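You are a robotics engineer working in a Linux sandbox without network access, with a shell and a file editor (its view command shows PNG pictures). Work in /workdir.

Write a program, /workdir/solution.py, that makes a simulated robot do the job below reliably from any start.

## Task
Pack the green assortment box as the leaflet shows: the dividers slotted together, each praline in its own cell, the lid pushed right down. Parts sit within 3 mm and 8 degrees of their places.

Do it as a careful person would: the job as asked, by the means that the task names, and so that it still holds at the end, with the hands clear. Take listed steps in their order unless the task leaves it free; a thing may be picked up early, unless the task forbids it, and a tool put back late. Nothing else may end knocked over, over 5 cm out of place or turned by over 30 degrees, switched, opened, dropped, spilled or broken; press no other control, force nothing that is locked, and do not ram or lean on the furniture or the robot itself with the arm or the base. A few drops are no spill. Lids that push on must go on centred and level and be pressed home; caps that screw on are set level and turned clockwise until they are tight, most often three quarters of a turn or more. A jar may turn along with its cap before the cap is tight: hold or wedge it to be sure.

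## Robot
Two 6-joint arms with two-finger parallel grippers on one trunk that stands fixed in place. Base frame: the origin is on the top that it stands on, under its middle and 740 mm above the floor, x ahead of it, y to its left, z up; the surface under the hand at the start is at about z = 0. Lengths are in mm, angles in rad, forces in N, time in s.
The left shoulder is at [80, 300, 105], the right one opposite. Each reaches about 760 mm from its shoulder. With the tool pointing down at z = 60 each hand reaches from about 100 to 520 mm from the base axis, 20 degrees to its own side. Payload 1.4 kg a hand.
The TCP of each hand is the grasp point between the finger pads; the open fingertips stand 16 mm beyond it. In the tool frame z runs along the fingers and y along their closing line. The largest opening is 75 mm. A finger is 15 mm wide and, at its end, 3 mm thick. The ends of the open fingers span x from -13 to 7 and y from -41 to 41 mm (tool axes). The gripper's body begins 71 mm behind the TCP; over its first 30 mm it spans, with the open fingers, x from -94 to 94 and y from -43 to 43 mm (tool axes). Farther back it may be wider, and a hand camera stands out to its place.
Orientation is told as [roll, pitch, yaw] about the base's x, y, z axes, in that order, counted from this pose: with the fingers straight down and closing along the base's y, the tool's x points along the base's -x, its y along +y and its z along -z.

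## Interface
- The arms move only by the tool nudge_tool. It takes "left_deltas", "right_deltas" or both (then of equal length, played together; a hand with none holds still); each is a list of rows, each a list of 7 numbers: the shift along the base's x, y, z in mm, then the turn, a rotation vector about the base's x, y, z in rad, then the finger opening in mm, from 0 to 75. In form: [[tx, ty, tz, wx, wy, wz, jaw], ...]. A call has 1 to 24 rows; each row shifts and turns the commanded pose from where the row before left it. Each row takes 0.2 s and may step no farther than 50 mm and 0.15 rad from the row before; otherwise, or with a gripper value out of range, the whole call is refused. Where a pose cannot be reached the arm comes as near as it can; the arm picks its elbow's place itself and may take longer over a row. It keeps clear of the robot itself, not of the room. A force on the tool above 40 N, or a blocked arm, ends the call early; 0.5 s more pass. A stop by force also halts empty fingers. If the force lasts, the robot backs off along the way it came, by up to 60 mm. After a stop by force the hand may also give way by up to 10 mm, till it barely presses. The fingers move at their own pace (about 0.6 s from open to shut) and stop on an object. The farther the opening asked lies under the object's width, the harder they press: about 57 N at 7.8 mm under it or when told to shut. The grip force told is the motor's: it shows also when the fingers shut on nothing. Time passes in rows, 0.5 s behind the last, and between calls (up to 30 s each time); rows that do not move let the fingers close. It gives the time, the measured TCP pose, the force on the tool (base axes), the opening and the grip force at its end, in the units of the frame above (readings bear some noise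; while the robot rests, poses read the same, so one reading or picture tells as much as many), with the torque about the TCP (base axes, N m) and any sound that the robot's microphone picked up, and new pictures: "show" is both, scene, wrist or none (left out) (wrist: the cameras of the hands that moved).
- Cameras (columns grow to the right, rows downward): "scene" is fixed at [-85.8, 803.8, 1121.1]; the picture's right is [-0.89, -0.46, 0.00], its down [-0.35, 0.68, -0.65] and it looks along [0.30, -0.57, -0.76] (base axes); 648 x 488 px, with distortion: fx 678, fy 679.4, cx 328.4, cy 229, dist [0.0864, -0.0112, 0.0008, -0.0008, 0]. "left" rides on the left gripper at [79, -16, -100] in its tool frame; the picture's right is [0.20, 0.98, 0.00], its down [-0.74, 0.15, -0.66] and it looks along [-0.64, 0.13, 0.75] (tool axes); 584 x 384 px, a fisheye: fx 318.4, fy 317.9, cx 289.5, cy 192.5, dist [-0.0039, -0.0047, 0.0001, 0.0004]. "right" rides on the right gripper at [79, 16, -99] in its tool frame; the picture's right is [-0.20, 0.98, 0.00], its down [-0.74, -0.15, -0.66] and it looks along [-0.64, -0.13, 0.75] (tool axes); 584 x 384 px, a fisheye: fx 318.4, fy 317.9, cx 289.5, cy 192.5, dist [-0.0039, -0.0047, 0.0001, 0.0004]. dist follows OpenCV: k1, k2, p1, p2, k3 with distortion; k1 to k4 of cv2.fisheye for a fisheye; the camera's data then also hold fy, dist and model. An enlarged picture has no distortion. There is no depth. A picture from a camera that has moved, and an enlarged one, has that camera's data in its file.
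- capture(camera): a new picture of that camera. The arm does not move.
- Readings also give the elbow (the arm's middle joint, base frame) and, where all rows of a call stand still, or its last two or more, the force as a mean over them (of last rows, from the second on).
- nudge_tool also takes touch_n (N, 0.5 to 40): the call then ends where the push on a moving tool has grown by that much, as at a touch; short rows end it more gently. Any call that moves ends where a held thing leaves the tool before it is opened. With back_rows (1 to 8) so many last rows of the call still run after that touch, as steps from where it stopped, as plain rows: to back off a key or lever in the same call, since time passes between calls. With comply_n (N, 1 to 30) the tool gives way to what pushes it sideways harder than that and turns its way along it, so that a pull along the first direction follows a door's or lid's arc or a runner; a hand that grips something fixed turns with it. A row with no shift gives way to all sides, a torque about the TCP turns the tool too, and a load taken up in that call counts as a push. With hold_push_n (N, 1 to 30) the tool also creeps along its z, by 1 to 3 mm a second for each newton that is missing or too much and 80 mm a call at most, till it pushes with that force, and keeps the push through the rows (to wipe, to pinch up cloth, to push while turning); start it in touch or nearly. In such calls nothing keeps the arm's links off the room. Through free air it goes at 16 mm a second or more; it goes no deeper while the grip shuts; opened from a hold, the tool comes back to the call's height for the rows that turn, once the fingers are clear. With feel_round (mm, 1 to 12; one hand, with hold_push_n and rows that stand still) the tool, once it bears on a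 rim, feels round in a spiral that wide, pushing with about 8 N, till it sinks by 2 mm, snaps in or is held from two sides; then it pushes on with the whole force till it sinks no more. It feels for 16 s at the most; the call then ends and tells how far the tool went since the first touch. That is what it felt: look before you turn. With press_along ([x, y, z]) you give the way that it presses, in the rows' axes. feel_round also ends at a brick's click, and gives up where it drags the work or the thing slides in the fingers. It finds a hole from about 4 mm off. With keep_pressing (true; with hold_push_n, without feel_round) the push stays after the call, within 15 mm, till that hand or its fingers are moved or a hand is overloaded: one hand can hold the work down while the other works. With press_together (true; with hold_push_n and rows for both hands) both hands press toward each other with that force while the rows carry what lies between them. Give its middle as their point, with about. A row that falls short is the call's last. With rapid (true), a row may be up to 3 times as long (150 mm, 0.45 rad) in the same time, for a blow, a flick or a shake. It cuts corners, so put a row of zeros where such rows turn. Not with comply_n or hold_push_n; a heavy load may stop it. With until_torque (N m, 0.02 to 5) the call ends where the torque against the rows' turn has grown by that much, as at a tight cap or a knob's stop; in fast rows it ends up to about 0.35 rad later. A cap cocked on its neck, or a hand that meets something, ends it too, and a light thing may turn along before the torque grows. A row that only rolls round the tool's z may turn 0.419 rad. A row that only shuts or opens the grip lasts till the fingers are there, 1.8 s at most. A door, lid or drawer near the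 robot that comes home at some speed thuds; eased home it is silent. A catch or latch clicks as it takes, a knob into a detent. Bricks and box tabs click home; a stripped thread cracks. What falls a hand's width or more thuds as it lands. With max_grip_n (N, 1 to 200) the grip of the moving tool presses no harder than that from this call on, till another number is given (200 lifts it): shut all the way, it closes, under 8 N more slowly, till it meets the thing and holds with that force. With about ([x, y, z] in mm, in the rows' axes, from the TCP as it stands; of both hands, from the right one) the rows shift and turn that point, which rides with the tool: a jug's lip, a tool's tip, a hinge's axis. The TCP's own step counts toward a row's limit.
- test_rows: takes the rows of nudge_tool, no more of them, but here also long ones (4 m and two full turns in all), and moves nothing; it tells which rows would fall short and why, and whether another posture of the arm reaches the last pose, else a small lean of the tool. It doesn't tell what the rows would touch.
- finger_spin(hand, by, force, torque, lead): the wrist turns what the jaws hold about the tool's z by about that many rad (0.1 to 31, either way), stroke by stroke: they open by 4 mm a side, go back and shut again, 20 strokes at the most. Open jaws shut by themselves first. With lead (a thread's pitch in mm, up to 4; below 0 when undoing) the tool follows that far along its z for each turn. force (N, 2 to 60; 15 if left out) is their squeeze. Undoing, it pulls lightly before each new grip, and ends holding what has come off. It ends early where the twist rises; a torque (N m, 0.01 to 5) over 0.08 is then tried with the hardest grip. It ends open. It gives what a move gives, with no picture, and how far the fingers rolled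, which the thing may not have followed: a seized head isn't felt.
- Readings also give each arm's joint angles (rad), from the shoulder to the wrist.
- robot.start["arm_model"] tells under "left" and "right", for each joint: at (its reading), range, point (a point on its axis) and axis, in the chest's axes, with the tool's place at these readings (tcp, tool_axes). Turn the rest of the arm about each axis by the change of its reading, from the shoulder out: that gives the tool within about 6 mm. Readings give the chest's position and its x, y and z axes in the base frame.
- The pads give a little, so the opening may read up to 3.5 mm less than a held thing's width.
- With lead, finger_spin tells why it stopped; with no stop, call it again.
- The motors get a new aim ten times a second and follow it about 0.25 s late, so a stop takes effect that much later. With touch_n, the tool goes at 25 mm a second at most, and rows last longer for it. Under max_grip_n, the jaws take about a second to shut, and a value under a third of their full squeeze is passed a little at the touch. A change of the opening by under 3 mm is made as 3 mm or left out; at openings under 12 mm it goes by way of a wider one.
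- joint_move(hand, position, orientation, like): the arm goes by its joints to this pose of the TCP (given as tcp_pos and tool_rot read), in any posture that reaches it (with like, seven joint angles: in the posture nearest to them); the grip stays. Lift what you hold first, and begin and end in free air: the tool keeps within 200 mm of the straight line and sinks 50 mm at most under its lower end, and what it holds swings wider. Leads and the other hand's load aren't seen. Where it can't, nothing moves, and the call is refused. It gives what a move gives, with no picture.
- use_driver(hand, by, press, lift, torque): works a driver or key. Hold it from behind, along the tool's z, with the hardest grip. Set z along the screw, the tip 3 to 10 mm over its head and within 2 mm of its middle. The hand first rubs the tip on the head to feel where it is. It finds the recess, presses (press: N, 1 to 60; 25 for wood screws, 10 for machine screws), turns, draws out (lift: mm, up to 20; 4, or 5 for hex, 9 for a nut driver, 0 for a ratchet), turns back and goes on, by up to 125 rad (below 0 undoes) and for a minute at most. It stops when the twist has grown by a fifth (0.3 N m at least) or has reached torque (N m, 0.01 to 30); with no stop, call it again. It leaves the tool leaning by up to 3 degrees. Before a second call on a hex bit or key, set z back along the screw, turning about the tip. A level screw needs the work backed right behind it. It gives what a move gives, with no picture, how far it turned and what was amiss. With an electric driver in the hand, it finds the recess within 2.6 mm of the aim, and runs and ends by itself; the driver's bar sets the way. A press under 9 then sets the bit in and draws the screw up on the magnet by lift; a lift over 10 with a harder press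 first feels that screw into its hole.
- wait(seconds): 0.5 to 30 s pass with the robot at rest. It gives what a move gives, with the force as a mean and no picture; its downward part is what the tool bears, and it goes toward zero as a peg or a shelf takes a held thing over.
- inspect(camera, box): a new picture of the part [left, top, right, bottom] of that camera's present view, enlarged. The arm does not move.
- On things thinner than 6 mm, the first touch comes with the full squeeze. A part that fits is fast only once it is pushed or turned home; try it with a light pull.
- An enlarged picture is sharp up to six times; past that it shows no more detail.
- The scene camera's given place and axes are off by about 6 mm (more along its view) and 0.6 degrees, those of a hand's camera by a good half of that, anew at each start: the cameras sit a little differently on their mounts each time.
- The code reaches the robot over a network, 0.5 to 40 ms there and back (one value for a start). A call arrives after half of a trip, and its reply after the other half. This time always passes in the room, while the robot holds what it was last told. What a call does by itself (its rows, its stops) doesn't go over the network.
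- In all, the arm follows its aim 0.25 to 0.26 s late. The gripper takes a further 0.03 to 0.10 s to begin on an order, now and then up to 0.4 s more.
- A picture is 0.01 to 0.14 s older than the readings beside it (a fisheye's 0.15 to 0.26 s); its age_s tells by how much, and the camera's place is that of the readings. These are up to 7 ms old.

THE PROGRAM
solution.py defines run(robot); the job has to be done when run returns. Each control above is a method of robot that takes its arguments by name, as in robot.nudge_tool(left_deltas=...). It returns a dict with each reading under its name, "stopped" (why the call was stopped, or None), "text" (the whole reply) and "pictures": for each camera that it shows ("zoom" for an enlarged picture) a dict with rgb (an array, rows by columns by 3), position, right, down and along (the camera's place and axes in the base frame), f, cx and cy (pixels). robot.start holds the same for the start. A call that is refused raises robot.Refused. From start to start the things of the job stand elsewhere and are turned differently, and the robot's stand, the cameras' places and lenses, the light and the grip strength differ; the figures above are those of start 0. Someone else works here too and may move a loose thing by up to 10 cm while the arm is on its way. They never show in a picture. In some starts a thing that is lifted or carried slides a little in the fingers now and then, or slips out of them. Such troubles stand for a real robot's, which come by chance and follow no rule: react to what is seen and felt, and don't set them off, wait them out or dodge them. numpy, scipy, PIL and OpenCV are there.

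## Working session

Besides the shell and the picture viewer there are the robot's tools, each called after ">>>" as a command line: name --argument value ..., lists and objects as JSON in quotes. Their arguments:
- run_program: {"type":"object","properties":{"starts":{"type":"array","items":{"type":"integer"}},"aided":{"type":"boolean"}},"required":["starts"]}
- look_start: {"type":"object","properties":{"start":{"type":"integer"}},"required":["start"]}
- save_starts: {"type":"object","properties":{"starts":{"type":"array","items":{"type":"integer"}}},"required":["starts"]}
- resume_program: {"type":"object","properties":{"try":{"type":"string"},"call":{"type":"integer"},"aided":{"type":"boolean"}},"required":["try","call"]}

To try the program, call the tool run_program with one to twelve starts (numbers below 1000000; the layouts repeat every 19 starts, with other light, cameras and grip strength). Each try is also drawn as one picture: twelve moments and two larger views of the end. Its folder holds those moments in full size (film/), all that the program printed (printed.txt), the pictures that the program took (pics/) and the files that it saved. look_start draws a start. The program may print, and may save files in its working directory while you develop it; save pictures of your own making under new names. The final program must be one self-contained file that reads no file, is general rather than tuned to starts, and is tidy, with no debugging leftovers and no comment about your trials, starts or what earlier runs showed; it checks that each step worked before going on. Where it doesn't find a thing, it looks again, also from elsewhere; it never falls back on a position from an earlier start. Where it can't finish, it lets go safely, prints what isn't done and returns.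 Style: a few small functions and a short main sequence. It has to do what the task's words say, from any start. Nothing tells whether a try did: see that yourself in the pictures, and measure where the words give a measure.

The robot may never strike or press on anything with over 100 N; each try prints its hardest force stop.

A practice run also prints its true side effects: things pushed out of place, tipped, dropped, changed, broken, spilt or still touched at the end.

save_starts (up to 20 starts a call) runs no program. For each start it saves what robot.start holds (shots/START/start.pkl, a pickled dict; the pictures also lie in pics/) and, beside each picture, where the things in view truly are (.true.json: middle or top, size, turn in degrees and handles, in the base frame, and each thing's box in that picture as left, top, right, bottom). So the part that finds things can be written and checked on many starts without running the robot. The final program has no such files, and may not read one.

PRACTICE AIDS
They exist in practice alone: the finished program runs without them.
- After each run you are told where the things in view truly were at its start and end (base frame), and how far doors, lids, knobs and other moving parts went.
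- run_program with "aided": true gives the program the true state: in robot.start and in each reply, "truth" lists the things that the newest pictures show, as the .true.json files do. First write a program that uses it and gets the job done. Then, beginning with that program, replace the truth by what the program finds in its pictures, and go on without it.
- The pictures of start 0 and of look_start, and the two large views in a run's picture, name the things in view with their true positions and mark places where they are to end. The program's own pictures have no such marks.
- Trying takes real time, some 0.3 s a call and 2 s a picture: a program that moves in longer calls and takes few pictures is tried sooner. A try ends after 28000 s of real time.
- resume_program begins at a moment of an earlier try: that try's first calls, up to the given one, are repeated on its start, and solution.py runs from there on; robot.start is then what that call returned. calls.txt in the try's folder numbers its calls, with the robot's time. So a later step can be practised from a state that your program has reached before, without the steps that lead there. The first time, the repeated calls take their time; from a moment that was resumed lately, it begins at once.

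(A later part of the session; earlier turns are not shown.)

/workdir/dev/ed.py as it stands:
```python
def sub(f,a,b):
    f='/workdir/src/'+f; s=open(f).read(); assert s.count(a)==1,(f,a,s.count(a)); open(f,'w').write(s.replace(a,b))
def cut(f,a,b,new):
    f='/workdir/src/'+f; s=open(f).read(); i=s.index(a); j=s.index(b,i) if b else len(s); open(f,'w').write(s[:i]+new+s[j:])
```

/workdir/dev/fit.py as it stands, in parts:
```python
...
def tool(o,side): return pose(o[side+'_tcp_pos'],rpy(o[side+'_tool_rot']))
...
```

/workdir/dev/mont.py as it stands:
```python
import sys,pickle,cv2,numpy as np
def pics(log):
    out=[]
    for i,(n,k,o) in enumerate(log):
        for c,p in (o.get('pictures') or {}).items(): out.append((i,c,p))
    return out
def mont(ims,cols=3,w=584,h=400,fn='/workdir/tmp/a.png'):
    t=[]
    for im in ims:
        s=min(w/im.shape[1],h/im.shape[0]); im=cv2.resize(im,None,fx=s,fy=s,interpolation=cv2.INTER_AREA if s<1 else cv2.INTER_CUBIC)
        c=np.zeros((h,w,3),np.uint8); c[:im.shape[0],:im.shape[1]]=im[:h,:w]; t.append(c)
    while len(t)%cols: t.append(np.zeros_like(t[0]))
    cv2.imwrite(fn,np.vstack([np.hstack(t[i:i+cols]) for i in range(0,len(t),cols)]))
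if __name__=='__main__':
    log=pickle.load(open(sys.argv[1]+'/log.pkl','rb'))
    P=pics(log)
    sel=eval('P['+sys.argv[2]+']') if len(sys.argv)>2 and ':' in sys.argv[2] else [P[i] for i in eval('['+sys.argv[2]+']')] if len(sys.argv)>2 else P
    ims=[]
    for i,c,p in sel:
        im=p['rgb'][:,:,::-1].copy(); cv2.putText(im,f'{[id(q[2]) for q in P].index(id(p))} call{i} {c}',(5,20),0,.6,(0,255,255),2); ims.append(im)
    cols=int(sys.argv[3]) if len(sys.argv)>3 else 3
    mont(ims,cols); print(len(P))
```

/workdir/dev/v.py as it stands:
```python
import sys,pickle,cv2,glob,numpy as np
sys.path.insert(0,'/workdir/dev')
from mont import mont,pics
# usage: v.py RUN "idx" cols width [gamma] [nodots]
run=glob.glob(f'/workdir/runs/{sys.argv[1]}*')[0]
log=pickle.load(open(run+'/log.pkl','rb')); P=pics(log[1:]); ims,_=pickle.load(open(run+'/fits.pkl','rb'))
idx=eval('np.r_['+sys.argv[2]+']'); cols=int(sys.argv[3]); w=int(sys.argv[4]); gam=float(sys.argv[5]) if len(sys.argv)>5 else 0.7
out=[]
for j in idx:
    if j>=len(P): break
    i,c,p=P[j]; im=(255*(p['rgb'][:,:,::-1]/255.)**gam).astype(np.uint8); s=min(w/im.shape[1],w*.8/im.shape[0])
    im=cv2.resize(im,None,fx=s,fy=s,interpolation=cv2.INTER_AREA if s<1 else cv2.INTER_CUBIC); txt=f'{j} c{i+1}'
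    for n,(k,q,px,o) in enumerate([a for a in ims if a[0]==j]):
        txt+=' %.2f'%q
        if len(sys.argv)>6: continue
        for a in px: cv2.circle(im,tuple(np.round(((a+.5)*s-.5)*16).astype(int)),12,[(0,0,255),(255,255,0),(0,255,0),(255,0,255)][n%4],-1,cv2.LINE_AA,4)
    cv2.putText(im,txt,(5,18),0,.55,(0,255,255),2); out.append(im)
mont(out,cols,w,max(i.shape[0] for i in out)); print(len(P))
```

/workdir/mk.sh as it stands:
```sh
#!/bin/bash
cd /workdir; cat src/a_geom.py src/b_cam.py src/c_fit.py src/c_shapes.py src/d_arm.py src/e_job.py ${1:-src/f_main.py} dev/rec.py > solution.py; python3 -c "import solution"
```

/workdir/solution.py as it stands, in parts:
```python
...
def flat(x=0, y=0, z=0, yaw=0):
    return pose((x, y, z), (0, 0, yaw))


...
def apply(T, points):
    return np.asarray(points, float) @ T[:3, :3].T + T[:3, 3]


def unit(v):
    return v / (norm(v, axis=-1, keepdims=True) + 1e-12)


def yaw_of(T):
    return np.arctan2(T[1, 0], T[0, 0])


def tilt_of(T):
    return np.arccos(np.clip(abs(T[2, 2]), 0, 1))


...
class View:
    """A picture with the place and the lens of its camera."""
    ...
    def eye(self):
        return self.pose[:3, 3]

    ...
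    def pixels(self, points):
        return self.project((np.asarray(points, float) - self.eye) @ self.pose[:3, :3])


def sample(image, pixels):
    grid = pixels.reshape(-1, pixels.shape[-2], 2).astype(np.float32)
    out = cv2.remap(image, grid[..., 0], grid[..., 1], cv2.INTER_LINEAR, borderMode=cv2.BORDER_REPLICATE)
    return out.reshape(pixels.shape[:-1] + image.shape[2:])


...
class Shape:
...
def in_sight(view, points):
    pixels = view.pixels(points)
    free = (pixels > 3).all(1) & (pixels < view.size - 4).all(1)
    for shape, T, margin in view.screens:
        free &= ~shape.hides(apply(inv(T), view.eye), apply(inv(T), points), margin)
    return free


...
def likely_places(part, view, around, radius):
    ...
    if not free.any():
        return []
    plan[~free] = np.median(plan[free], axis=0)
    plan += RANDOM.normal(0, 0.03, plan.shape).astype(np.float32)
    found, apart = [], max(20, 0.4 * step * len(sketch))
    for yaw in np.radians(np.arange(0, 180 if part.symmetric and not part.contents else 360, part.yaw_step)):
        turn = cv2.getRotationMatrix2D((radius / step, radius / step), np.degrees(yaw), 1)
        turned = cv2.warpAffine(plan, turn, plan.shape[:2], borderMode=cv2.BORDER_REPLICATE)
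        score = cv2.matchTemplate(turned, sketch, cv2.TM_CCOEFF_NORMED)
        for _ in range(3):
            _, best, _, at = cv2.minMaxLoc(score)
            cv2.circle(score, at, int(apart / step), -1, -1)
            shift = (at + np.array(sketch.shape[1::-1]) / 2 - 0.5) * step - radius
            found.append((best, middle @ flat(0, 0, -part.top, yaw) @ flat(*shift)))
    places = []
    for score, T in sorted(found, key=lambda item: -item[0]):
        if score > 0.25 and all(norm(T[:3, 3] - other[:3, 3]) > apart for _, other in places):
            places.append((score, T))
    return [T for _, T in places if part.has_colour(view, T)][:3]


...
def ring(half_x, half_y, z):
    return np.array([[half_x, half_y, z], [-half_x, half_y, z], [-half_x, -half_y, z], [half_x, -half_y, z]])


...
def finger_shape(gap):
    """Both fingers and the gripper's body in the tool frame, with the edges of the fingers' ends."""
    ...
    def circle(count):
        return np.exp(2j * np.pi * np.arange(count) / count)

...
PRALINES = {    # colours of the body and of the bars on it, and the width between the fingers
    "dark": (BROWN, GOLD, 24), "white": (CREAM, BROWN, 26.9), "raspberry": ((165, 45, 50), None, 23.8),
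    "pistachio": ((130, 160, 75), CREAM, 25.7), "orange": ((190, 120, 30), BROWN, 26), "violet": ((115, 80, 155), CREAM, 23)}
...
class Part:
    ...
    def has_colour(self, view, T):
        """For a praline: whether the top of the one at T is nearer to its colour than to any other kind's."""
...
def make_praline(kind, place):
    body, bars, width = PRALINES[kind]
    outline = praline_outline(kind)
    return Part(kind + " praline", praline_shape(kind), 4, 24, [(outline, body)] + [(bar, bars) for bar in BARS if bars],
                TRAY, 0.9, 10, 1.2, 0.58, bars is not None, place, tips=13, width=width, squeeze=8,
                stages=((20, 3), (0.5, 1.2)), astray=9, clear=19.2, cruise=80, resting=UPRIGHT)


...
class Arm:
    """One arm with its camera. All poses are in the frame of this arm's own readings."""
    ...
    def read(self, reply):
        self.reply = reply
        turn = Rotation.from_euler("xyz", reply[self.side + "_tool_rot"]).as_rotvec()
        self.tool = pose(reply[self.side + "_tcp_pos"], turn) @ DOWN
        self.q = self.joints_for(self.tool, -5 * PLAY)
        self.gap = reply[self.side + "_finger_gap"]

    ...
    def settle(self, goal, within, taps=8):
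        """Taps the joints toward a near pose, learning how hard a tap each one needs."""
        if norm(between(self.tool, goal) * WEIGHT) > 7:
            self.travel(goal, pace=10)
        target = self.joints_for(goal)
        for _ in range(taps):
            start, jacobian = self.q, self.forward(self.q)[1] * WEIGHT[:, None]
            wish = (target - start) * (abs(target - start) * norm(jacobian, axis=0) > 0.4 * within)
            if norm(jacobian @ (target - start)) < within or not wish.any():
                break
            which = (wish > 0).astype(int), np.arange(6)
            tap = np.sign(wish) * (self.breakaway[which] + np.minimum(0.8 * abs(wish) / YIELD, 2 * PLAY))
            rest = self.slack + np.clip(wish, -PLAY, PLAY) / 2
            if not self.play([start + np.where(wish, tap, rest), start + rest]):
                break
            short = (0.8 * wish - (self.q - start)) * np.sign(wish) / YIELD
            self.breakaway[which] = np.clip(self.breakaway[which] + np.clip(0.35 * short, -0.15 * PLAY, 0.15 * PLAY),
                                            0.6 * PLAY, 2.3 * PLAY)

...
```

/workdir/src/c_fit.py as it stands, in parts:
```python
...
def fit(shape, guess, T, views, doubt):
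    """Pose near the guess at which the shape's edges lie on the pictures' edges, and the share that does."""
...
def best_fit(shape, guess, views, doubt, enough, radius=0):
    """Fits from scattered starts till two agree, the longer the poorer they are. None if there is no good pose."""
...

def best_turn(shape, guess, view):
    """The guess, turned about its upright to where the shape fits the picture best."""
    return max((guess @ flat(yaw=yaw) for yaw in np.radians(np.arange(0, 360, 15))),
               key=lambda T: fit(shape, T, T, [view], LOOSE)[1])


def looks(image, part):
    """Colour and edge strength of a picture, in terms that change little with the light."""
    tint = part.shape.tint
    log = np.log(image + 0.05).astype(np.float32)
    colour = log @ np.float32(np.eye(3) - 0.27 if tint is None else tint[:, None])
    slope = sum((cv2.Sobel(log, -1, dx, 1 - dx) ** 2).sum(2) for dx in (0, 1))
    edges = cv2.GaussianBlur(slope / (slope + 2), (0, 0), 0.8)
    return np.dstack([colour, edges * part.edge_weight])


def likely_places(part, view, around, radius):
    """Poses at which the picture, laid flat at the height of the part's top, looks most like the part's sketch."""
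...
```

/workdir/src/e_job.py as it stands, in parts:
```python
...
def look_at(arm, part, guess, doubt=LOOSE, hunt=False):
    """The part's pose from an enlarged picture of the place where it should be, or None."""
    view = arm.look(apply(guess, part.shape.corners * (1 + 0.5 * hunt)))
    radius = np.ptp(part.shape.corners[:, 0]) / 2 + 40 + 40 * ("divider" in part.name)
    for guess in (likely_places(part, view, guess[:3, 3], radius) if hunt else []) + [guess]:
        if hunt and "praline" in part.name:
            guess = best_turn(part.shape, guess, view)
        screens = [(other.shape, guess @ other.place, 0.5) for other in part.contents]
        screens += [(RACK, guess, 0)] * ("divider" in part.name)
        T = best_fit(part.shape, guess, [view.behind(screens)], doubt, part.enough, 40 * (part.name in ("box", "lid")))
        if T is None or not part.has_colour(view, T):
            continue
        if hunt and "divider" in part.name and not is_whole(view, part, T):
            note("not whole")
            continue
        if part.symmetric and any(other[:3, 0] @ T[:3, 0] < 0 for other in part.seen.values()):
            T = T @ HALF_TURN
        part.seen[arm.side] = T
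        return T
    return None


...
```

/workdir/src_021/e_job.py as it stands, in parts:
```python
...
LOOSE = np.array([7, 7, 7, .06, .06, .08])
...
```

```bash
cd /workdir; python3 - <<'E'
import sys; sys.path.insert(0,'dev')
from ed import *
cut('c_fit.py','def best_turn(','def looks(image, part):','''def best_turns(shape, guesses, view):
    """Of the guesses, turned every way about the upright, those from which the shape fits the picture best."""
    turned = [guess @ flat(yaw=yaw) for guess in guesses for yaw in np.radians(np.arange(0, 360, 15))]
    return sorted(turned, key=lambda T: -fit(shape, T, T, [view], LOOSE)[1])[:3]


''')
sub('e_job.py','''    for guess in (likely_places(part, view, guess[:3, 3], radius) if hunt else []) + [guess]:
        if hunt and "praline" in part.name:
            guess = best_turn(part.shape, guess, view)
''','''    guesses = (likely_places(part, view, guess[:3, 3], radius) if hunt else []) + [guess]
    for guess in best_turns(part.shape, guesses, view) if hunt and "praline" in part.name else guesses:
''')
E
./mk.sh; cat > dev/t19.py <<'E'
import sys,pickle,glob,time,numpy as np
sys.path[:0]=['/workdir','/workdir/dev']
import solution as s
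from mont import pics
s.note=lambda *a:None
parts=[s.make_praline(k,np.eye(4)) for k in s.PRALINES]
N={len(p.shape.points) for p in parts}
for d in sys.argv[1:]:
    log=pickle.load(open(f'runs/{d}/log.pkl','rb')); pc=pics(log[1:]); _,fits=pickle.load(open(f'runs/{d}/fits.pkl','rb'))
    seen={}
    for f in fits:
        n,guess,T,q,vs=f
        if n in N and len(vs)==1 and s.tilt_of(guess)<1e-6: seen.setdefault(vs[0][0],[]).append(f)
    qs=[]
    for idx,fs in seen.items():
        n,guess,T,q,vs=max(fs,key=lambda f:f[3]); pose=vs[0][1]; i,c,p=pc[idx]
        truth=[t for t in log[i+1][2]['truth'] if 'praline' in t['name'] and 'tray' not in t['name']]
        t=min(truth,key=lambda t:np.hypot(*(np.array(t['centre'][:2])-T[:2,3])))
        part=[p_ for p_ in parts if p_.name==t['name']][0]
        if len(part.shape.points)!=n: continue
        v=s.View(p); v.pose=pose; v.screens=[]
        g=s.best_turns(part.shape,s.likely_places(part,v,fs[-1][1][:3,3],53)+[fs[-1][1]],v)[0]
        res=[]; s.note=lambda k,*a: res.append(a) if k=='fit' else None
        s.best_fit(part.shape,g,[v],s.LOOSE,0); T2,q2=res[-1][2],res[-1][4]
        m=180 if part.symmetric else 360
        e=lambda T:(np.degrees(s.yaw_of(T))-t['yaw']+m/2)%m-m/2
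        qs.append(q2)
        if abs(e(T2))>8 or abs(e(T))>8 or q2<0.68: print(d,idx,t['name'][:6],'old %.2f %4.0f  new %.2f %4.0f'%(q,e(T),q2,e(T2)),'<<<' if abs(e(T2))>8 else '')
    print(d,len(qs),'min q %.2f'%min(qs))
E
(python3 dev/t19.py 032_start4 032_start1 032_start3 032_start8 032_start13 032_start17 032_start18 032_start6 > tmp/o1 &  python3 dev/t19.py 033_start38 033_start40 033_start43 033_start45 033_start48 033_start49 033_start50 033_start52 033_start53 033_start54 > tmp/o2; wait); cat tmp/o1 tmp/o2
```

```text
032_start4 72 raspbe old 0.57  132  new 0.96   -2 
032_start4 74 raspbe old 0.61  132  new 0.95   -2 
032_start4 79 raspbe old 0.48  -36  new 0.98   -2 
032_start4 80 raspbe old 0.51  -93  new 0.66  -75 <<<
032_start4 17 min q 0.66
032_start1 12 min q 0.73
032_start3 12 min q 0.72
032_start8 13 min q 0.78
032_start13 12 min q 0.79
032_start17 78 white  old 0.78    0  new 0.78  -85 <<<
032_start17 12 min q 0.78
032_start18 87 white  old 0.26  -34  new 0.33   59 <<<
032_start18 13 min q 0.33
032_start6 12 min q 0.83
033_start38 12 min q 0.73
033_start40 130 orange old 0.90    1  new 0.83   -9 <<<
033_start40 12 min q 0.77
033_start43 12 min q 0.78
033_start45 92 white  old 0.28  -25  new 0.33   48 <<<
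033_start45 100 white  old 0.27  -37  new 0.36  -75 <<<
033_start45 104 white  old 0.31  -37  new 0.28   80 <<<
033_start45 15 min q 0.28
033_start48 13 min q 0.80
033_start49 12 min q 0.81
033_start50 87 white  old 0.26  -71  new 0.37   79 <<<
033_start50 13 min q 0.37
033_start52 12 min q 0.80
033_start53 12 min q 0.76
033_start54 14 min q 0.75
```

```bash
cd /workdir; python3 dev/v.py 033_start45 "92,100,104,106" 4 320; cp tmp/a.png tmp/b.png; python3 dev/v.py 032_start17 "78,79" 2 320;  cp tmp/a.png tmp/c.png; python3 dev/v.py 032_start4 "80,82" 2 320; python3 -c "
import cv2,numpy as np
a,b,c=cv2.imread('tmp/b.png'),cv2.imread('tmp/a.png'),cv2.imread('tmp/c.png'); h=min(b.shape[0],c.shape[0]); cv2.imwrite('tmp/a.png',np.vstack([a,np.hstack([c[:h],b[:h]])]))"; grep -A16 "STEP white" runs/033_start45/full.txt | head -24 | cut -c1-150;  grep -A2 "STEP white" runs/032_start17/full.txt | head -3 | cut -c1-150
```

```text
203
164
200
[407] STEP white praline
[411] fit 442 [87] q 0.30 (0.37 0.23) tries 18 d [ 1.9  5.5  2.9 -0.6 -1.4 -1.5] at [ 359. -212.    7.]
[411] fit 442 [87] q 0.25 (0.35 0.14) tries 18 d [ 1.1 -1.1 -3.3  0.6  1.8 -0.9] at [ 365. -175.    1.]
[411] fit 442 [87] q 0.31 (0.38 0.24) tries 18 d [-2.  -1.3 -0.9  2.7  1.8 -9. ] at [ 367. -146.    3.]
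[411] fit 442 [87] q 0.18 (0.26 0.10) tries 18 d [-1.3 -1.2  0.3 -0.3 -2.7 -1.5] at [ 363. -185.    4.]
[413] fit 442 [88] q 0.23 (0.35 0.11) tries 18 d [ 1.8  1.9 -2.4  1.3  1.4 -0.8] at [ 367. -195.    2.]
[413] fit 442 [88] q 0.26 (0.38 0.15) tries 18 d [ 3.6  5.   1.7 -1.1 -2.4  0.3] at [ 313. -228.    6.]
[413] fit 442 [88] q 0.37 (0.29 0.44) tries 18 d [ 4.9 -7.5  0.8 -2.7 -2.2 -1.5] at [ 355. -224.    5.]
[413] fit 442 [88] q 0.30 (0.30 0.30) tries 18 d [ 4.4  9.7  0.6  0.3 -1.3 -0.5] at [ 358. -224.    5.]
[415] fit 442 [89] q 0.25 (0.36 0.14) tries 18 d [ 2.1  3.3 -2.5 -0.9  0.8 -0.6] at [ 210. -192.    1.]
[415] fit 442 [89] q 0.22 (0.30 0.14) tries 18 d [-3.2 -5.7  0.9  1.6  1.6  0.7] at [ 215. -226.    5.]
[415] fit 442 [89] q 0.23 (0.36 0.11) tries 18 d [-0.5  1.6  4.9 -0.4 -0.3 -0.3] at [ 246. -230.    9.]
[415] fit 442 [89] q 0.26 (0.37 0.15) tries 18 d [ 1.9  0.5 -1.4  1.8  0.1 -8.5] at [ 223. -227.    3.]
[419] fit 442 [91] q 0.29 (0.33 0.25) tries 18 d [-0.9  2.2 -1.7  1.8  0.1 -0.2] at [ 209. -123.    2.]
[419] fit 442 [91] q 0.27 (0.33 0.20) tries 18 d [-0.8 -0.8 -8.6  1.   0.8  1. ] at [ 202. -198.   -5.]
[419] fit 442 [91] q 0.25 (0.34 0.16) tries 18 d [ 2.1  2.6 -5.1  0.2  2.  -2.2] at [ 208. -150.   -1.]
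[419] fit 442 [91] q 0.23 (0.24 0.22) tries 18 d [-1.1  2.5 -1.  -0.3 -0.8 -0.4] at [ 222. -156.    3.]
--
[736] STEP white praline
[738] fit 692 [178] q 0.83 (0.72 0.94) tries 2 d [ 0.1 -1.9  0.3 -0.3  0.1  0. ] at [ 0. -2.  0.]
[739] fit 692 [179] q 0.76 (0.71 0.82) tries 2 d [ 0.  0. -0.  0. -0.  0.] at [ 0.  0. -0.]
[739] fit 442 [178, 179] q 0.61 (0.73 0.48) tries 13 d [ 1.   1.2 -0.4  0.3 -0.1  0.1] at [ 1. 20.  4.]
[739] FINAL white praline [ 1.   1.2 -0.4  0.3 -0.1  0.1] held [-0.8  0.4 30.4 -1.4 -1.8 -0. ] F [-0.3, -1.4, -0.5] gap 74.8
[739] STEP dark praline
[303] STEP white praline
[307] fit 442 [77] q 0.28 (0.42 0.14) tries 18 d [ 2.3  6.8 -2.1  0.3  0.8  3.3] at [ 209. -300.    2.]
[307] fit 442 [77] q 0.32 (0.30 0.33) tries 18 d [ 4.7 -5.8 -2.8  1.3 -0.2  2.9] at [ 215. -331.    1.]
```

View /workdir/tmp/a.png

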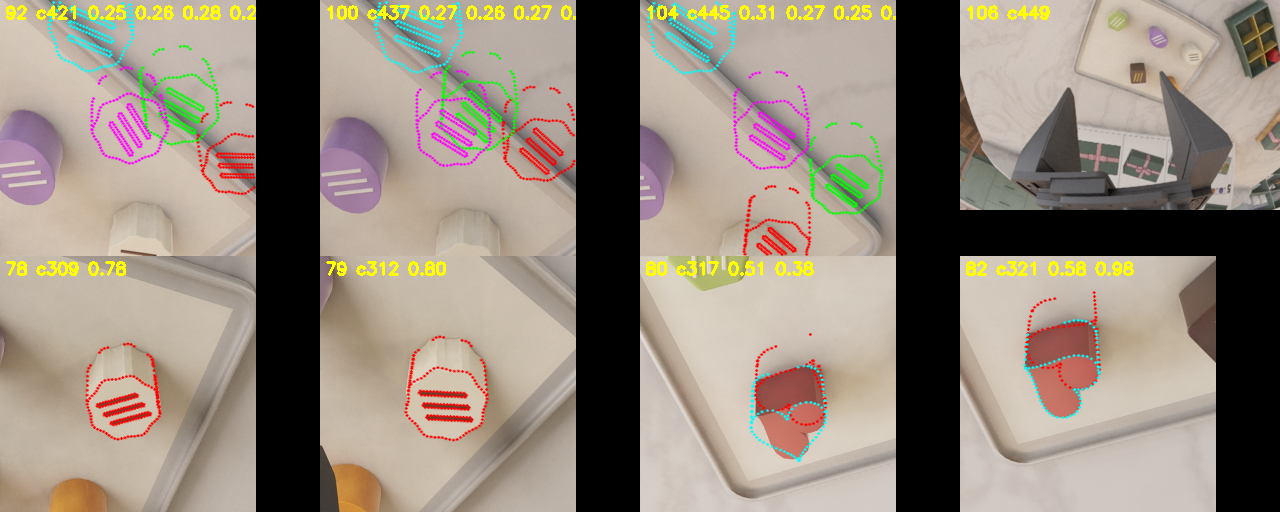

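```bash
cd /workdir; cat > dev/t20.py <<'E'
import sys,pickle,glob,time,re,numpy as np
sys.path[:0]=['/workdir','/workdir/dev']
import solution as s
from mont import pics
s.note=lambda *a:None
import collections
parts={k:s.make_praline(k,np.eye(4)) for k in s.PRALINES}
stat=collections.defaultdict(list)
for d in sorted(sum([glob.glob('runs/%s*'%p) for p in sys.argv[1:]],[])):
    log=pickle.load(open(d+'/log.pkl','rb'))
    class R: start=log[0][2]
    A=s.Arm(R,'right'); used=0
    for i,(n,k,o) in enumerate(log):
        if 'right_tcp_pos' in o: A.read(o)
        if n=='capture' and k['camera']=='right':
            v=s.View(o['pictures']['right']); v.screens=[(s.finger_shape(A.gap),A.tool,0.8)]
            spot=s.apply(A.tool@s.DOWN,[70,0,0])
            used+=1
            if used>7 or used%2==0: continue
            for t in o['truth']:
                kind=t['name'].split()[0]
                if kind in parts and 'tray' not in t['name']:
                    c=np.array(t['centre'])
                    b=[x for x in o['truth'] if x['name']=='assortment box']
                    if b and np.hypot(*(c-b[0]['centre'])[:2])<60: continue
                    if abs(c-spot)[:2].max()>170 or not s.in_sight(v,s.ring(18,18,12)+c).all(): continue
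                    pl=s.likely_places(parts[kind],v,[*spot[:2],4],200)
                    r=[j for j,T in enumerate(pl) if np.hypot(*(T[:2,3]-c[:2]))<22]
                    stat[kind].append(r[0] if r else 9)
                    if not r: print(d,i,kind,(c-spot)[:2].round())
for k,v in stat.items(): print(k,collections.Counter(v))
E
(python3 dev/t20.py 032 > tmp/o1 &  python3 dev/t20.py 033 > tmp/o2; wait); cat tmp/o1 tmp/o2
```

```text
runs/032_start18 313 white [  68. -168.]
runs/032_start18 367 dark [55. 11.]
runs/032_start18 367 white [-11.  71.]
runs/032_start18 383 white [-78. 118.]
runs/032_start4 294 pistachio [-12. -54.]
runs/032_start4 311 raspberry [-10. -55.]
runs/032_start8 275 raspberry [-23. -59.]
white Counter({0: 7, 9: 3, 2: 1})
dark Counter({0: 12, 9: 1})
pistachio Counter({0: 18, 9: 1})
violet Counter({0: 20})
orange Counter({0: 7})
raspberry Counter({9: 2, 1: 1, 0: 1})
runs/033_start45 278 orange [ 116. -150.]
runs/033_start47 412 pistachio [ -10. -153.]
runs/033_start47 527 pistachio [ -10. -151.]
runs/033_start48 308 white [-7. 78.]
runs/033_start50 305 white [-12.  71.]
runs/033_start52 328 white [-14.  72.]
runs/033_start54 392 white [ -8. 169.]
white Counter({0: 7, 9: 4, 1: 3, 2: 2})
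dark Counter({0: 16})
pistachio Counter({0: 25, 9: 2})
violet Counter({0: 33})
orange Counter({0: 13, 9: 1})
raspberry Counter({0: 1})
```

```bash
cd /workdir; cat > dev/t21.py <<'E'
import sys,pickle,glob,time,re,numpy as np,inspect
sys.path[:0]=['/workdir','/workdir/dev']
import solution as s
s.note=lambda *a:None
src=inspect.getsource(s.likely_places).replace('return [T for _, T in places if part.has_colour(view, T)][:3]','return places').replace('likely_places','all_places')
exec(src,s.__dict__)
parts={k:s.make_praline(k,np.eye(4)) for k in s.PRALINES}
cases=[l.split() for l in open('tmp/o1').read().split('\n')+open('tmp/o2').read().split('\n') if l.startswith('runs')]
for d,i,kind,*_ in cases:
    log=pickle.load(open(d+'/log.pkl','rb')); i=int(i)
    class R: start=log[0][2]
    A=s.Arm(R,'right'); A.read([o for n,k,o in log[:i] if 'right_tcp_pos' in o][-1]); o=log[i][2]
    v=s.View(o['pictures']['right']); v.screens=[(s.finger_shape(A.gap),A.tool,0.8)]
    spot=s.apply(A.tool@s.DOWN,[70,0,0]); c=np.array([t['centre'] for t in o['truth'] if t['name']==kind+' praline'][0])
    P=parts[kind]
    pl=s.all_places(P,v,[*spot[:2],4],200)
    print(d[5:],i,kind,' '.join('%s%.2f/%.2f%s'%('*' if np.hypot(*(T[:2,3]-c[:2]))<22 else '',sc,s.fit(P.shape,T,T,[v],s.LOOSE)[1],'' if P.has_colour(v,T) else 'x') for sc,T in pl[:9]))
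E
python3 dev/t21.py
```

```text
032_start18 313 white 0.55/0.12 0.55/0.09 0.53/0.15 0.53/0.13x 0.53/0.14x
032_start18 367 dark *0.64/0.56x 0.43/0.17x 0.38/0.11x 0.36/0.31x 0.35/0.10x 0.33/0.23 0.33/0.11 0.33/0.07
032_start18 367 white 0.64/0.13 0.62/0.13 0.56/0.06 0.51/0.29 0.42/0.12x
032_start18 383 white 0.62/0.20 0.62/0.10 0.58/0.13 0.54/0.12 *0.51/0.39 0.49/0.20x 0.48/0.12
032_start4 294 pistachio 0.48/0.20 0.46/0.32x 0.45/0.30x 0.36/0.14x
032_start4 311 raspberry 0.69/0.27x 0.50/0.14x 0.50/0.36x 0.43/0.25x 0.41/0.21x 0.37/0.16x
032_start8 275 raspberry 0.71/0.29x 0.58/0.20x 0.50/0.24x 0.46/0.39x 0.40/0.25x
033_start45 278 orange 0.71/0.57 0.40/0.16 0.37/0.11x 0.36/0.09 0.34/0.07 0.34/0.19x 0.32/0.10
033_start47 412 pistachio 0.49/0.29x 0.45/0.38x 0.44/0.17 0.43/0.12x 0.41/0.13x
033_start47 527 pistachio 0.48/0.29x 0.45/0.17 0.42/0.14x 0.42/0.17x
033_start48 308 white 0.59/0.10 0.53/0.13 0.53/0.33 0.53/0.16 *0.51/0.45 0.50/0.10 0.50/0.16 0.45/0.14
033_start50 305 white 0.56/0.14 0.54/0.14 0.51/0.13 0.49/0.12 0.49/0.07 0.47/0.11 0.46/0.15 0.45/0.14x 0.45/0.11
033_start52 328 white 0.63/0.10 0.59/0.14 0.54/0.13 0.52/0.14 0.51/0.14 0.48/0.12 0.48/0.19x 0.47/0.25
033_start54 392 white 0.61/0.28 0.56/0.11 0.55/0.06 0.50/0.15 *0.48/0.12 0.47/0.15
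```

```bash
cd /workdir; cat > dev/t22.py <<'E'
import sys,pickle,glob,time,re,numpy as np,inspect,cv2
sys.path[:0]=['/workdir','/workdir/dev']
import solution as s
from mont import mont
s.note=lambda *a:None
parts={k:s.make_praline(k,np.eye(4)) for k in s.PRALINES}
cases=[l.split() for l in open('tmp/o1').read().split('\n')+open('tmp/o2').read().split('\n') if l.startswith('runs')]
ims=[]
for d,i,kind,*_ in cases:
    log=pickle.load(open(d+'/log.pkl','rb')); i=int(i); o=log[i][2]
    v=s.View(o['pictures']['right']); c=np.array([t['centre'] for t in o['truth'] if t['name']==kind+' praline'][0])
    span=np.arange(-60,60,0.5); g=np.stack(np.meshgrid(span,span,[0]),-1)[:,:,0]+c+[0,0,12]
    im=(s.sample(v.rgb,v.pixels(g)))[:,:,::-1].copy(); cv2.putText(im,d[5:]+kind[:3],(5,15),0,.45,(0,255,255),1); ims.append(im)
mont(ims,7,182,182)
E
python3 dev/t22.py
```

```text
(no output)
```

View /workdir/tmp/a.png

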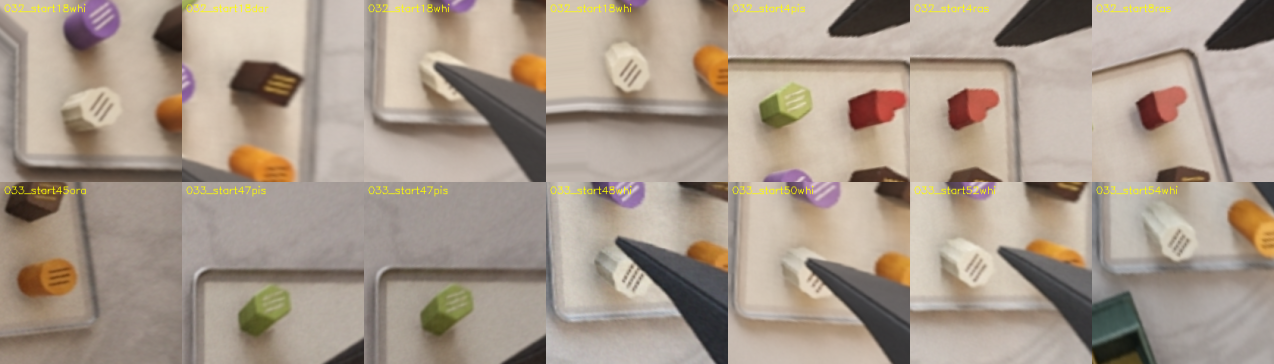

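```bash
cd /workdir; cat > dev/mkwide.py <<'E'
import sys,pickle,glob,numpy as np
sys.path[:0]=['/workdir','/workdir/dev']
import solution as s
from mont import pics
out=[]
for d in sorted(sum([glob.glob('runs/%s*'%p) for p in ('022','023','032','033')],[])):
    log=pickle.load(open(d+'/log.pkl','rb')); _,fits=pickle.load(open(d+'/fits.pkl','rb')); pc=pics(log[1:])
    class R: start=log[0][2]
    A=s.Arm(R,'right'); n,guess,T,q,vs=fits[1]; mount=np.linalg.inv(T)@vs[0][1]
    used=0
    for i,(n,k,o) in enumerate(log):
        if 'right_tcp_pos' in o: last=o
        if n=='capture' and k['camera']=='right':
            A.read(last); used+=1
            if used not in (1,2,4): continue
            spot=s.apply(A.tool@s.DOWN,[70,0,0])
            v=s.View(o['pictures']['right']); v.pose=A.tool@mount; v.screens=[(s.finger_shape(A.gap),A.tool,0.8)]
            b=[x for x in o['truth'] if x['name']=='assortment box']; tg={}
            for t in o['truth']:
                kind=t['name'].split()[0]; c=np.array(t['centre'])
                if kind in s.PRALINES and 'tray' not in t['name'] and not (b and np.hypot(*(c-b[0]['centre'])[:2])<60):
                    if abs(c-spot)[:2].max()<170 and s.in_sight(v,np.vstack([s.ring(r,r,12) for r in (22,15,8)])+c).all(): tg[kind]=(c,t['yaw'])
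            out.append((d[5:],i,o['pictures']['right'],v.pose,A.tool,A.gap,spot,tg))
pickle.dump(out,open('tmp/wide.pkl','wb')); print(len(out),sum(len(o[-1]) for o in out))
E
python3 dev/mkwide.py; cat > dev/t23.py <<'E'
import sys,pickle,numpy as np,inspect,collections
sys.path[:0]=['/workdir','/workdir/dev']
import solution as s
from multiprocessing import Pool
s.note=lambda *a:None
s.cv2.setNumThreads(1)
src=inspect.getsource(s.likely_places).replace('return [T for _, T in places if part.has_colour(view, T)][:3]','return places').replace('likely_places','all_places').replace('range(3)','range(6)')
exec(src,s.__dict__)
parts={k:s.make_praline(k,np.eye(4)) for k in s.PRALINES}
def hue(colour, light):
    log = np.log((colour + 0.03) / (light + 0.03)); return s.unit(np.r_[log - 0.75 * log.mean(), 0.33])
def one(w):
    d,i,pic,pose,tool,gap,spot,tg=w; res=[]
    v=s.View(pic); v.pose=pose; v.screens=[(s.finger_shape(gap),tool,0.8)]
    for kind,(c,yaw) in tg.items():
        P=parts[kind]; rows=[]
        for sc,T in s.all_places(P,v,[*spot[:2],4],200)[:14]:
            top = s.sample(v.soft, v.pixels(s.apply(T, np.vstack([s.ring(r, 0.7 * r, 24) for r in (3, 6.5, 7.5, 8.5)]))))
            seen = hue(np.median(top, axis=0), np.percentile(v.soft, 70, axis=(0, 1)))
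            cos={k:seen@hue(*np.divide([s.PRALINES[k][0], s.TRAY], 255)) for k in s.PRALINES}
            rows.append((np.hypot(*(T[:2,3]-c[:2])),sc,s.fit(P.shape,T,T,[v],s.LOOSE)[1],cos[kind],max(cos.values()),max(cos,key=cos.get)))
        res.append((d,i,kind,rows))
    return res
if __name__=='__main__':
    W=pickle.load(open('tmp/wide.pkl','rb'))
    with Pool(2) as p: R=sum(p.map(one,W),[])
    pickle.dump(R,open('tmp/wide_res.pkl','wb'))
E
time python3 dev/t23.py; cat > dev/t24.py <<'E'
import pickle,collections,numpy as np
R=pickle.load(open('tmp/wide_res.pkl','rb'))
rules={'old':lambda r:r[1]-9*(r[3]<r[4]),'score':lambda r:r[1],'sc+col':lambda r:r[1]+r[3]-r[4],'sc+cos':lambda r:r[1]+r[3],'sc+fit':lambda r:r[1]+r[2],'sc+fit+col':lambda r:r[1]+r[2]+r[3]-r[4],'sc+fit+cos':lambda r:r[1]+r[2]+r[3],'sc+2fit+2cos':lambda r:r[1]+2*r[2]+2*r[3]}
for name,f in rules.items():
    st=collections.defaultdict(list)
    for d,i,k,rows in R:
        rows=[r for r in sorted(rows,key=lambda r:-f(r)) if f(r)>-5]; j=[n for n,r in enumerate(rows) if r[0]<22]
        st[k].append(j[0] if j else 99)
    print('%-13s'%name,*['%s %d/%d/%d'%(k[:4],sum(x>0 for x in v),sum(x>2 for x in v),len(v)) for k,v in sorted(st.items())])
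print(collections.Counter((k,r[5]) for d,i,k,rows in R for r in [r for r in rows if r[0]<22][:1] if r[5]!=k))
print([(d,i,k) for d,i,k,rows in R if not any(r[0]<22 for r in rows)])
E
python3 dev/t24.py
```

```text
117 263
old           dark 1/1/42 oran 4/4/33 pist 8/8/63 rasp 9/4/27 viol 0/0/58 whit 17/14/40
score         dark 0/0/42 oran 4/4/33 pist 16/9/63 rasp 9/6/27 viol 1/0/58 whit 17/16/40
sc+col        dark 0/0/42 oran 4/4/33 pist 8/8/63 rasp 9/4/27 viol 0/0/58 whit 17/14/40
sc+cos        dark 0/0/42 oran 4/4/33 pist 8/8/63 rasp 9/4/27 viol 0/0/58 whit 17/13/40
sc+fit        dark 0/0/42 oran 4/4/33 pist 17/13/63 rasp 7/5/27 viol 0/0/58 whit 13/12/40
sc+fit+col    dark 0/0/42 oran 4/4/33 pist 15/8/63 rasp 7/4/27 viol 0/0/58 whit 13/12/40
sc+fit+cos    dark 0/0/42 oran 4/4/33 pist 15/8/63 rasp 7/4/27 viol 0/0/58 whit 13/12/40
sc+2fit+2cos  dark 0/0/42 oran 4/4/33 pist 12/9/63 rasp 5/4/27 viol 0/0/58 whit 12/12/40
Counter({('pistachio', 'white'): 3, ('white', 'pistachio'): 1, ('dark', 'orange'): 1})
[('022_start0', 351, 'white'), ('022_start3', 371, 'white'), ('022_start4', 327, 'pistachio'), ('022_start4', 343, 'raspberry'), ('022_start7', 479, 'orange'), ('022_start7', 506, 'orange'), ('022_start8', 274, 'raspberry'), ('022_start9', 387, 'pistachio'), ('023_start16', 281, 'white'), ('023_start18', 282, 'white'), ('023_start9', 330, 'pistachio'), ('032_start18', 313, 'white'), ('032_start3', 349, 'white'), ('032_start4', 290, 'pistachio'), ('032_start4', 309, 'raspberry'), ('032_start8', 273, 'raspberry'), ('033_start38', 330, 'white'), ('033_start45', 278, 'orange'), ('033_start45', 309, 'orange'), ('033_start47', 468, 'pistachio'), ('033_start52', 336, 'white')]
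real	2m7.063s
user	4m3.581s
sys	0m1.498s
```

```bash
cd /workdir; python3 - <<'E'
import pickle
R=pickle.load(open('tmp/wide_res.pkl','rb'))
for d,i,k,rows in R:
    if not any(r[0]<22 for r in rows) or k=='white' and not any(r[0]<22 for r in rows[:3]): print(d,i,k,len(rows),[(n,int(r[0]),round(r[1],2),round(float(r[2]),2),r[5][:3]) for n,r in enumerate(rows) if r[0]<40], 'top %.2f'%rows[0][1])
E
```

```text
022_start0 284 white 14 [(6, 35, 0.48, 0.15, 'whi'), (13, 18, 0.43, 0.15, 'pis')] top 0.58
022_start0 351 white 14 [(6, 22, 0.47, 0.17, 'whi')] top 0.64
022_start3 371 white 14 [(12, 28, 0.4, 0.13, 'whi')] top 0.63
022_start4 327 pistachio 14 [(1, 27, 0.49, 0.13, 'pis'), (5, 23, 0.35, 0.16, 'whi')] top 0.51
022_start4 343 raspberry 14 [(0, 29, 0.7, 0.24, 'dar')] top 0.70
022_start7 479 orange 14 [(0, 24, 0.76, 0.62, 'ora')] top 0.76
022_start7 506 orange 14 [(0, 23, 0.74, 0.58, 'ora')] top 0.74
022_start8 274 raspberry 14 [(0, 25, 0.69, 0.25, 'dar')] top 0.69
022_start9 387 pistachio 14 [(1, 32, 0.47, 0.22, 'pis')] top 0.47
023_start11 338 white 13 [(12, 3, 0.42, 0.18, 'whi')] top 0.64
023_start16 281 white 14 [(5, 37, 0.47, 0.08, 'whi'), (13, 38, 0.39, 0.11, 'whi')] top 0.59
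023_start18 282 white 14 [] top 0.54
023_start9 330 pistachio 14 [(1, 32, 0.48, 0.24, 'pis')] top 0.48
032_start18 313 white 14 [] top 0.56
032_start18 375 white 14 [(5, 16, 0.53, 0.1, 'whi'), (8, 32, 0.5, 0.23, 'whi')] top 0.63
032_start3 349 white 14 [(9, 29, 0.42, 0.12, 'whi')] top 0.58
032_start4 290 pistachio 14 [(1, 27, 0.48, 0.17, 'pis'), (13, 37, 0.29, 0.09, 'dar')] top 0.51
032_start4 309 raspberry 14 [(0, 27, 0.71, 0.23, 'ras')] top 0.71
032_start6 263 white 13 [(3, 4, 0.53, 0.39, 'whi')] top 0.59
032_start8 273 raspberry 14 [(0, 25, 0.69, 0.23, 'dar')] top 0.69
033_start38 253 white 14 [(8, 35, 0.45, 0.11, 'whi'), (9, 10, 0.45, 0.54, 'whi'), (11, 18, 0.44, 0.14, 'whi')] top 0.55
033_start38 330 white 14 [] top 0.64
033_start43 337 white 13 [(10, 7, 0.45, 0.42, 'whi')] top 0.64
033_start45 278 orange 11 [(0, 24, 0.72, 0.54, 'ora')] top 0.72
033_start45 309 orange 12 [(0, 23, 0.69, 0.52, 'ora')] top 0.69
033_start47 468 pistachio 14 [(1, 32, 0.45, 0.15, 'pis'), (6, 28, 0.37, 0.16, 'whi')] top 0.49
033_start49 277 white 14 [(9, 10, 0.44, 0.22, 'whi'), (12, 33, 0.39, 0.12, 'whi')] top 0.63
033_start52 336 white 14 [(3, 32, 0.51, 0.08, 'whi')] top 0.68
033_start54 324 white 14 [(3, 8, 0.5, 0.57, 'whi'), (11, 37, 0.42, 0.1, 'whi')] top 0.56
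```

```bash
cd /workdir; python3 - <<'E'
import pickle
log=pickle.load(open('runs/033_start45/log.pkl','rb'))
n=0
for nme,k,o in log:
    if nme=='inspect':
        p=o['pictures']['zoom']; n+=1
        if n%14==0: print(k['box'],p['rgb'].shape,round(p['f']))
E
```

```text
[374, 0, 514, 175] (584, 584, 3) 705
[180, 0, 476, 219] (584, 584, 3) 486
[253, 0, 346, 198] (584, 584, 3) 810
[370, 0, 510, 175] (584, 584, 3) 713
[79, 0, 360, 217] (584, 584, 3) 490
[236, 59, 347, 182] (584, 584, 3) 1394
[107, 0, 366, 252] (584, 584, 3) 558
[130, 38, 369, 290] (584, 584, 3) 624
[73, 3, 222, 166] (584, 584, 3) 766
[180, 0, 411, 223] (584, 584, 3) 664
[82, 4, 223, 167] (584, 584, 3) 786
[357, 0, 499, 160] (584, 584, 3) 780
```

```bash
cd /workdir; cat > dev/t25.py <<'E'
import sys,pickle,numpy as np,inspect,collections,cv2
sys.path[:0]=['/workdir','/workdir/dev']
import solution as s
from multiprocessing import Pool
s.note=lambda *a:None
s.cv2.setNumThreads(1)
base=inspect.getsource(s.likely_places).replace('return [T for _, T in places if part.has_colour(view, T)][:3]','return places').replace('score > 0.25','score > 0.05')
line='''        score = cv2.matchTemplate(turned, sketch, cv2.TM_CCOEFF_NORMED)
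'''
V={'old':line,
'ridge':line+'''        score -= 0.7 * np.maximum(cv2.blur(cv2.dilate(score,np.ones((1,15))),(1,71)),0)
''',
'ring':line+'''        score -= 0.7 * cv2.dilate(score, cv2.circle(np.zeros((61,61),np.uint8),(30,30),30,1))
''',
'ring1':line+'''        score -= 1.0 * cv2.dilate(score, cv2.circle(np.zeros((61,61),np.uint8),(30,30),30,1))
''',
'ring40':line+'''        score -= 0.7 * cv2.dilate(score, cv2.circle(np.zeros((81,81),np.uint8),(40,40),40,1))
''',
}
F={}
for k,v in V.items():
    exec(base.replace(line,v).replace('likely_places','f_'+k),s.__dict__); F[k]=getattr(s,'f_'+k)
parts={k:s.make_praline(k,np.eye(4)) for k in s.PRALINES}
def hue(colour, light):
    log = np.log((colour + 0.03) / (light + 0.03)); return s.unit(np.r_[log - 0.75 * log.mean(), 0.33])
def one(w):
    d,i,pic,pose,tool,gap,spot,tg=w; res=[]
    v=s.View(pic); v.pose=pose; v.screens=[(s.finger_shape(gap),tool,0.8)]
    for kind,(c,yaw) in tg.items():
        if kind not in ('white','pistachio','raspberry'): continue
        P=parts[kind]
        for name,f in F.items():
            rows=[]
            for sc,T in f(P,v,[*spot[:2],4],200)[:10]:
                top = s.sample(v.soft, v.pixels(s.apply(T, np.vstack([s.ring(r, 0.7 * r, 24) for r in (3, 6.5, 7.5, 8.5)]))))
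                seen = hue(np.median(top, axis=0), np.percentile(v.soft, 70, axis=(0, 1)))
                cos={k:seen@hue(*np.divide([s.PRALINES[k][0], s.TRAY], 255)) for k in s.PRALINES}
                rows.append((np.hypot(*(T[:2,3]-c[:2])),sc,0,cos[kind],max(cos.values()),max(cos,key=cos.get)))
            res.append((name,d,i,kind,rows))
    return res
if __name__=='__main__':
    W=pickle.load(open('tmp/wide.pkl','rb'))
    with Pool(2) as p: R=sum(p.map(one,W),[])
    pickle.dump(R,open('tmp/wide_res.pkl','wb'))
    for var in F:
      for name,f in {'old':lambda r:r[1]-9*(r[3]<r[4]),'sc+col':lambda r:r[1]+r[3]-r[4]}.items():
        st=collections.defaultdict(list)
        for nm,d,i,k,rows in R:
            if nm!=var: continue
            rows=[r for r in sorted(rows,key=lambda r:-f(r)) if f(r)>-5]; j=[n for n,r in enumerate(rows) if r[0]<(22 if k=='white' else 35)]
            st[k].append(j[0] if j else 99)
        print('%-7s %-7s'%(var,name),*['%s %d/%d/%d'%(k[:4],sum(x>0 for x in v),sum(x>2 for x in v),len(v)) for k,v in sorted(st.items())])
E
time python3 dev/t25.py
```

```text
old     old     pist 0/0/63 rasp 3/3/27 whit 17/14/40
old     sc+col  pist 0/0/63 rasp 0/0/27 whit 17/14/40
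ridge   old     pist 0/0/63 rasp 3/3/27 whit 17/16/40
ridge   sc+col  pist 0/0/63 rasp 0/0/27 whit 17/16/40
ring    old     pist 2/2/63 rasp 5/4/27 whit 12/8/40
ring    sc+col  pist 2/2/63 rasp 2/1/27 whit 12/8/40
ring1   old     pist 2/2/63 rasp 4/3/27 whit 12/9/40
ring1   sc+col  pist 2/2/63 rasp 2/1/27 whit 12/9/40
ring40  old     pist 0/0/63 rasp 5/4/27 whit 16/13/40
ring40  sc+col  pist 0/0/63 rasp 2/0/27 whit 16/13/40
real	3m39.121s
user	7m10.264s
sys	0m3.176s
```

```bash
cd /workdir; cat > dev/t26.py <<'E'
import sys,pickle,numpy as np,inspect,collections,cv2
sys.path[:0]=['/workdir','/workdir/dev']
import solution as s
from multiprocessing import Pool
s.note=lambda *a:None
s.cv2.setNumThreads(1)
base=inspect.getsource(s.likely_places).replace('return [T for _, T in places if part.has_colour(view, T)][:3]','return places').replace('score > 0.25','score > 0.05')
line='''        score = cv2.matchTemplate(turned, sketch, cv2.TM_CCOEFF_NORMED)
'''
exec(base.replace('likely_places','f0'),s.__dict__)
exec(base.replace(line,line+'''        score -= 0.7 * cv2.dilate(score, cv2.circle(np.zeros((61,61),np.uint8),(30,30),30,1))
''').replace('likely_places','f1'),s.__dict__)
def mk(body=s.CREAM,bars=s.BROWN,ew=1.2,step=10):
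    P=s.make_praline('white',np.eye(4)); P.patches=[(P.patches[0][0],body)]+[(o,bars) for o,_ in P.patches[1:]]; P.edge_weight=ew; P.yaw_step=step; return P
V=eval(sys.argv[1])
def one(w):
    d,i,pic,pose,tool,gap,spot,tg=w; res=[]
    if 'white' not in tg: return []
    v=s.View(pic); v.pose=pose; v.screens=[(s.finger_shape(gap),tool,0.8)]; c=tg['white'][0]
    for name,(P,f) in enumerate(V):
        rows=[(np.hypot(*(T[:2,3]-c[:2])),sc) for sc,T in f(P,v,[*spot[:2],4],200)[:10] if P.has_colour(v,T)]
        j=[n for n,r in enumerate(rows) if r[0]<25]
        res.append((name,j[0] if j else 99,rows[j[0]][1] if j else 0,max([r[1] for r in rows if r[0]>25]+[0])))
    return res
if __name__=='__main__':
    W=pickle.load(open('tmp/wide.pkl','rb'))
    with Pool(2) as p: R=np.array(sum(p.map(one,W,1),[]))
    for n in range(len(V)):
        r=R[R[:,0]==n]; print(n,(r[:,1]>0).sum(),(r[:,1]>2).sum(),len(r),'true %.2f false %.2f'%(np.median(r[:,2]),np.median(r[:,3])))
E
time python3 dev/t26.py "[(mk(),s.f0),(mk(bars=(120,110,100)),s.f0),(mk(bars=(120,110,100),ew=0.3),s.f0),(mk(ew=0.3),s.f0),(mk(ew=3),s.f0),(mk(body=(235,235,220),bars=(120,110,100)),s.f0),(mk(body=(235,235,220),bars=(150,140,130),ew=0.4),s.f0),(mk(body=(185,185,170)),s.f0)]"
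```

```text
0 17 13 40 true 0.60 false 0.58
1 16 13 40 true 0.62 false 0.58
2 10 7 40 true 0.41 false 0.33
3 19 12 40 true 0.37 false 0.38
4 17 15 40 true 0.63 false 0.62
5 12 8 40 true 0.62 false 0.51
6 2 0 40 true 0.48 false 0.26
7 19 15 40 true 0.57 false 0.59
real	1m43.484s
user	3m2.474s
sys	0m20.194s
```

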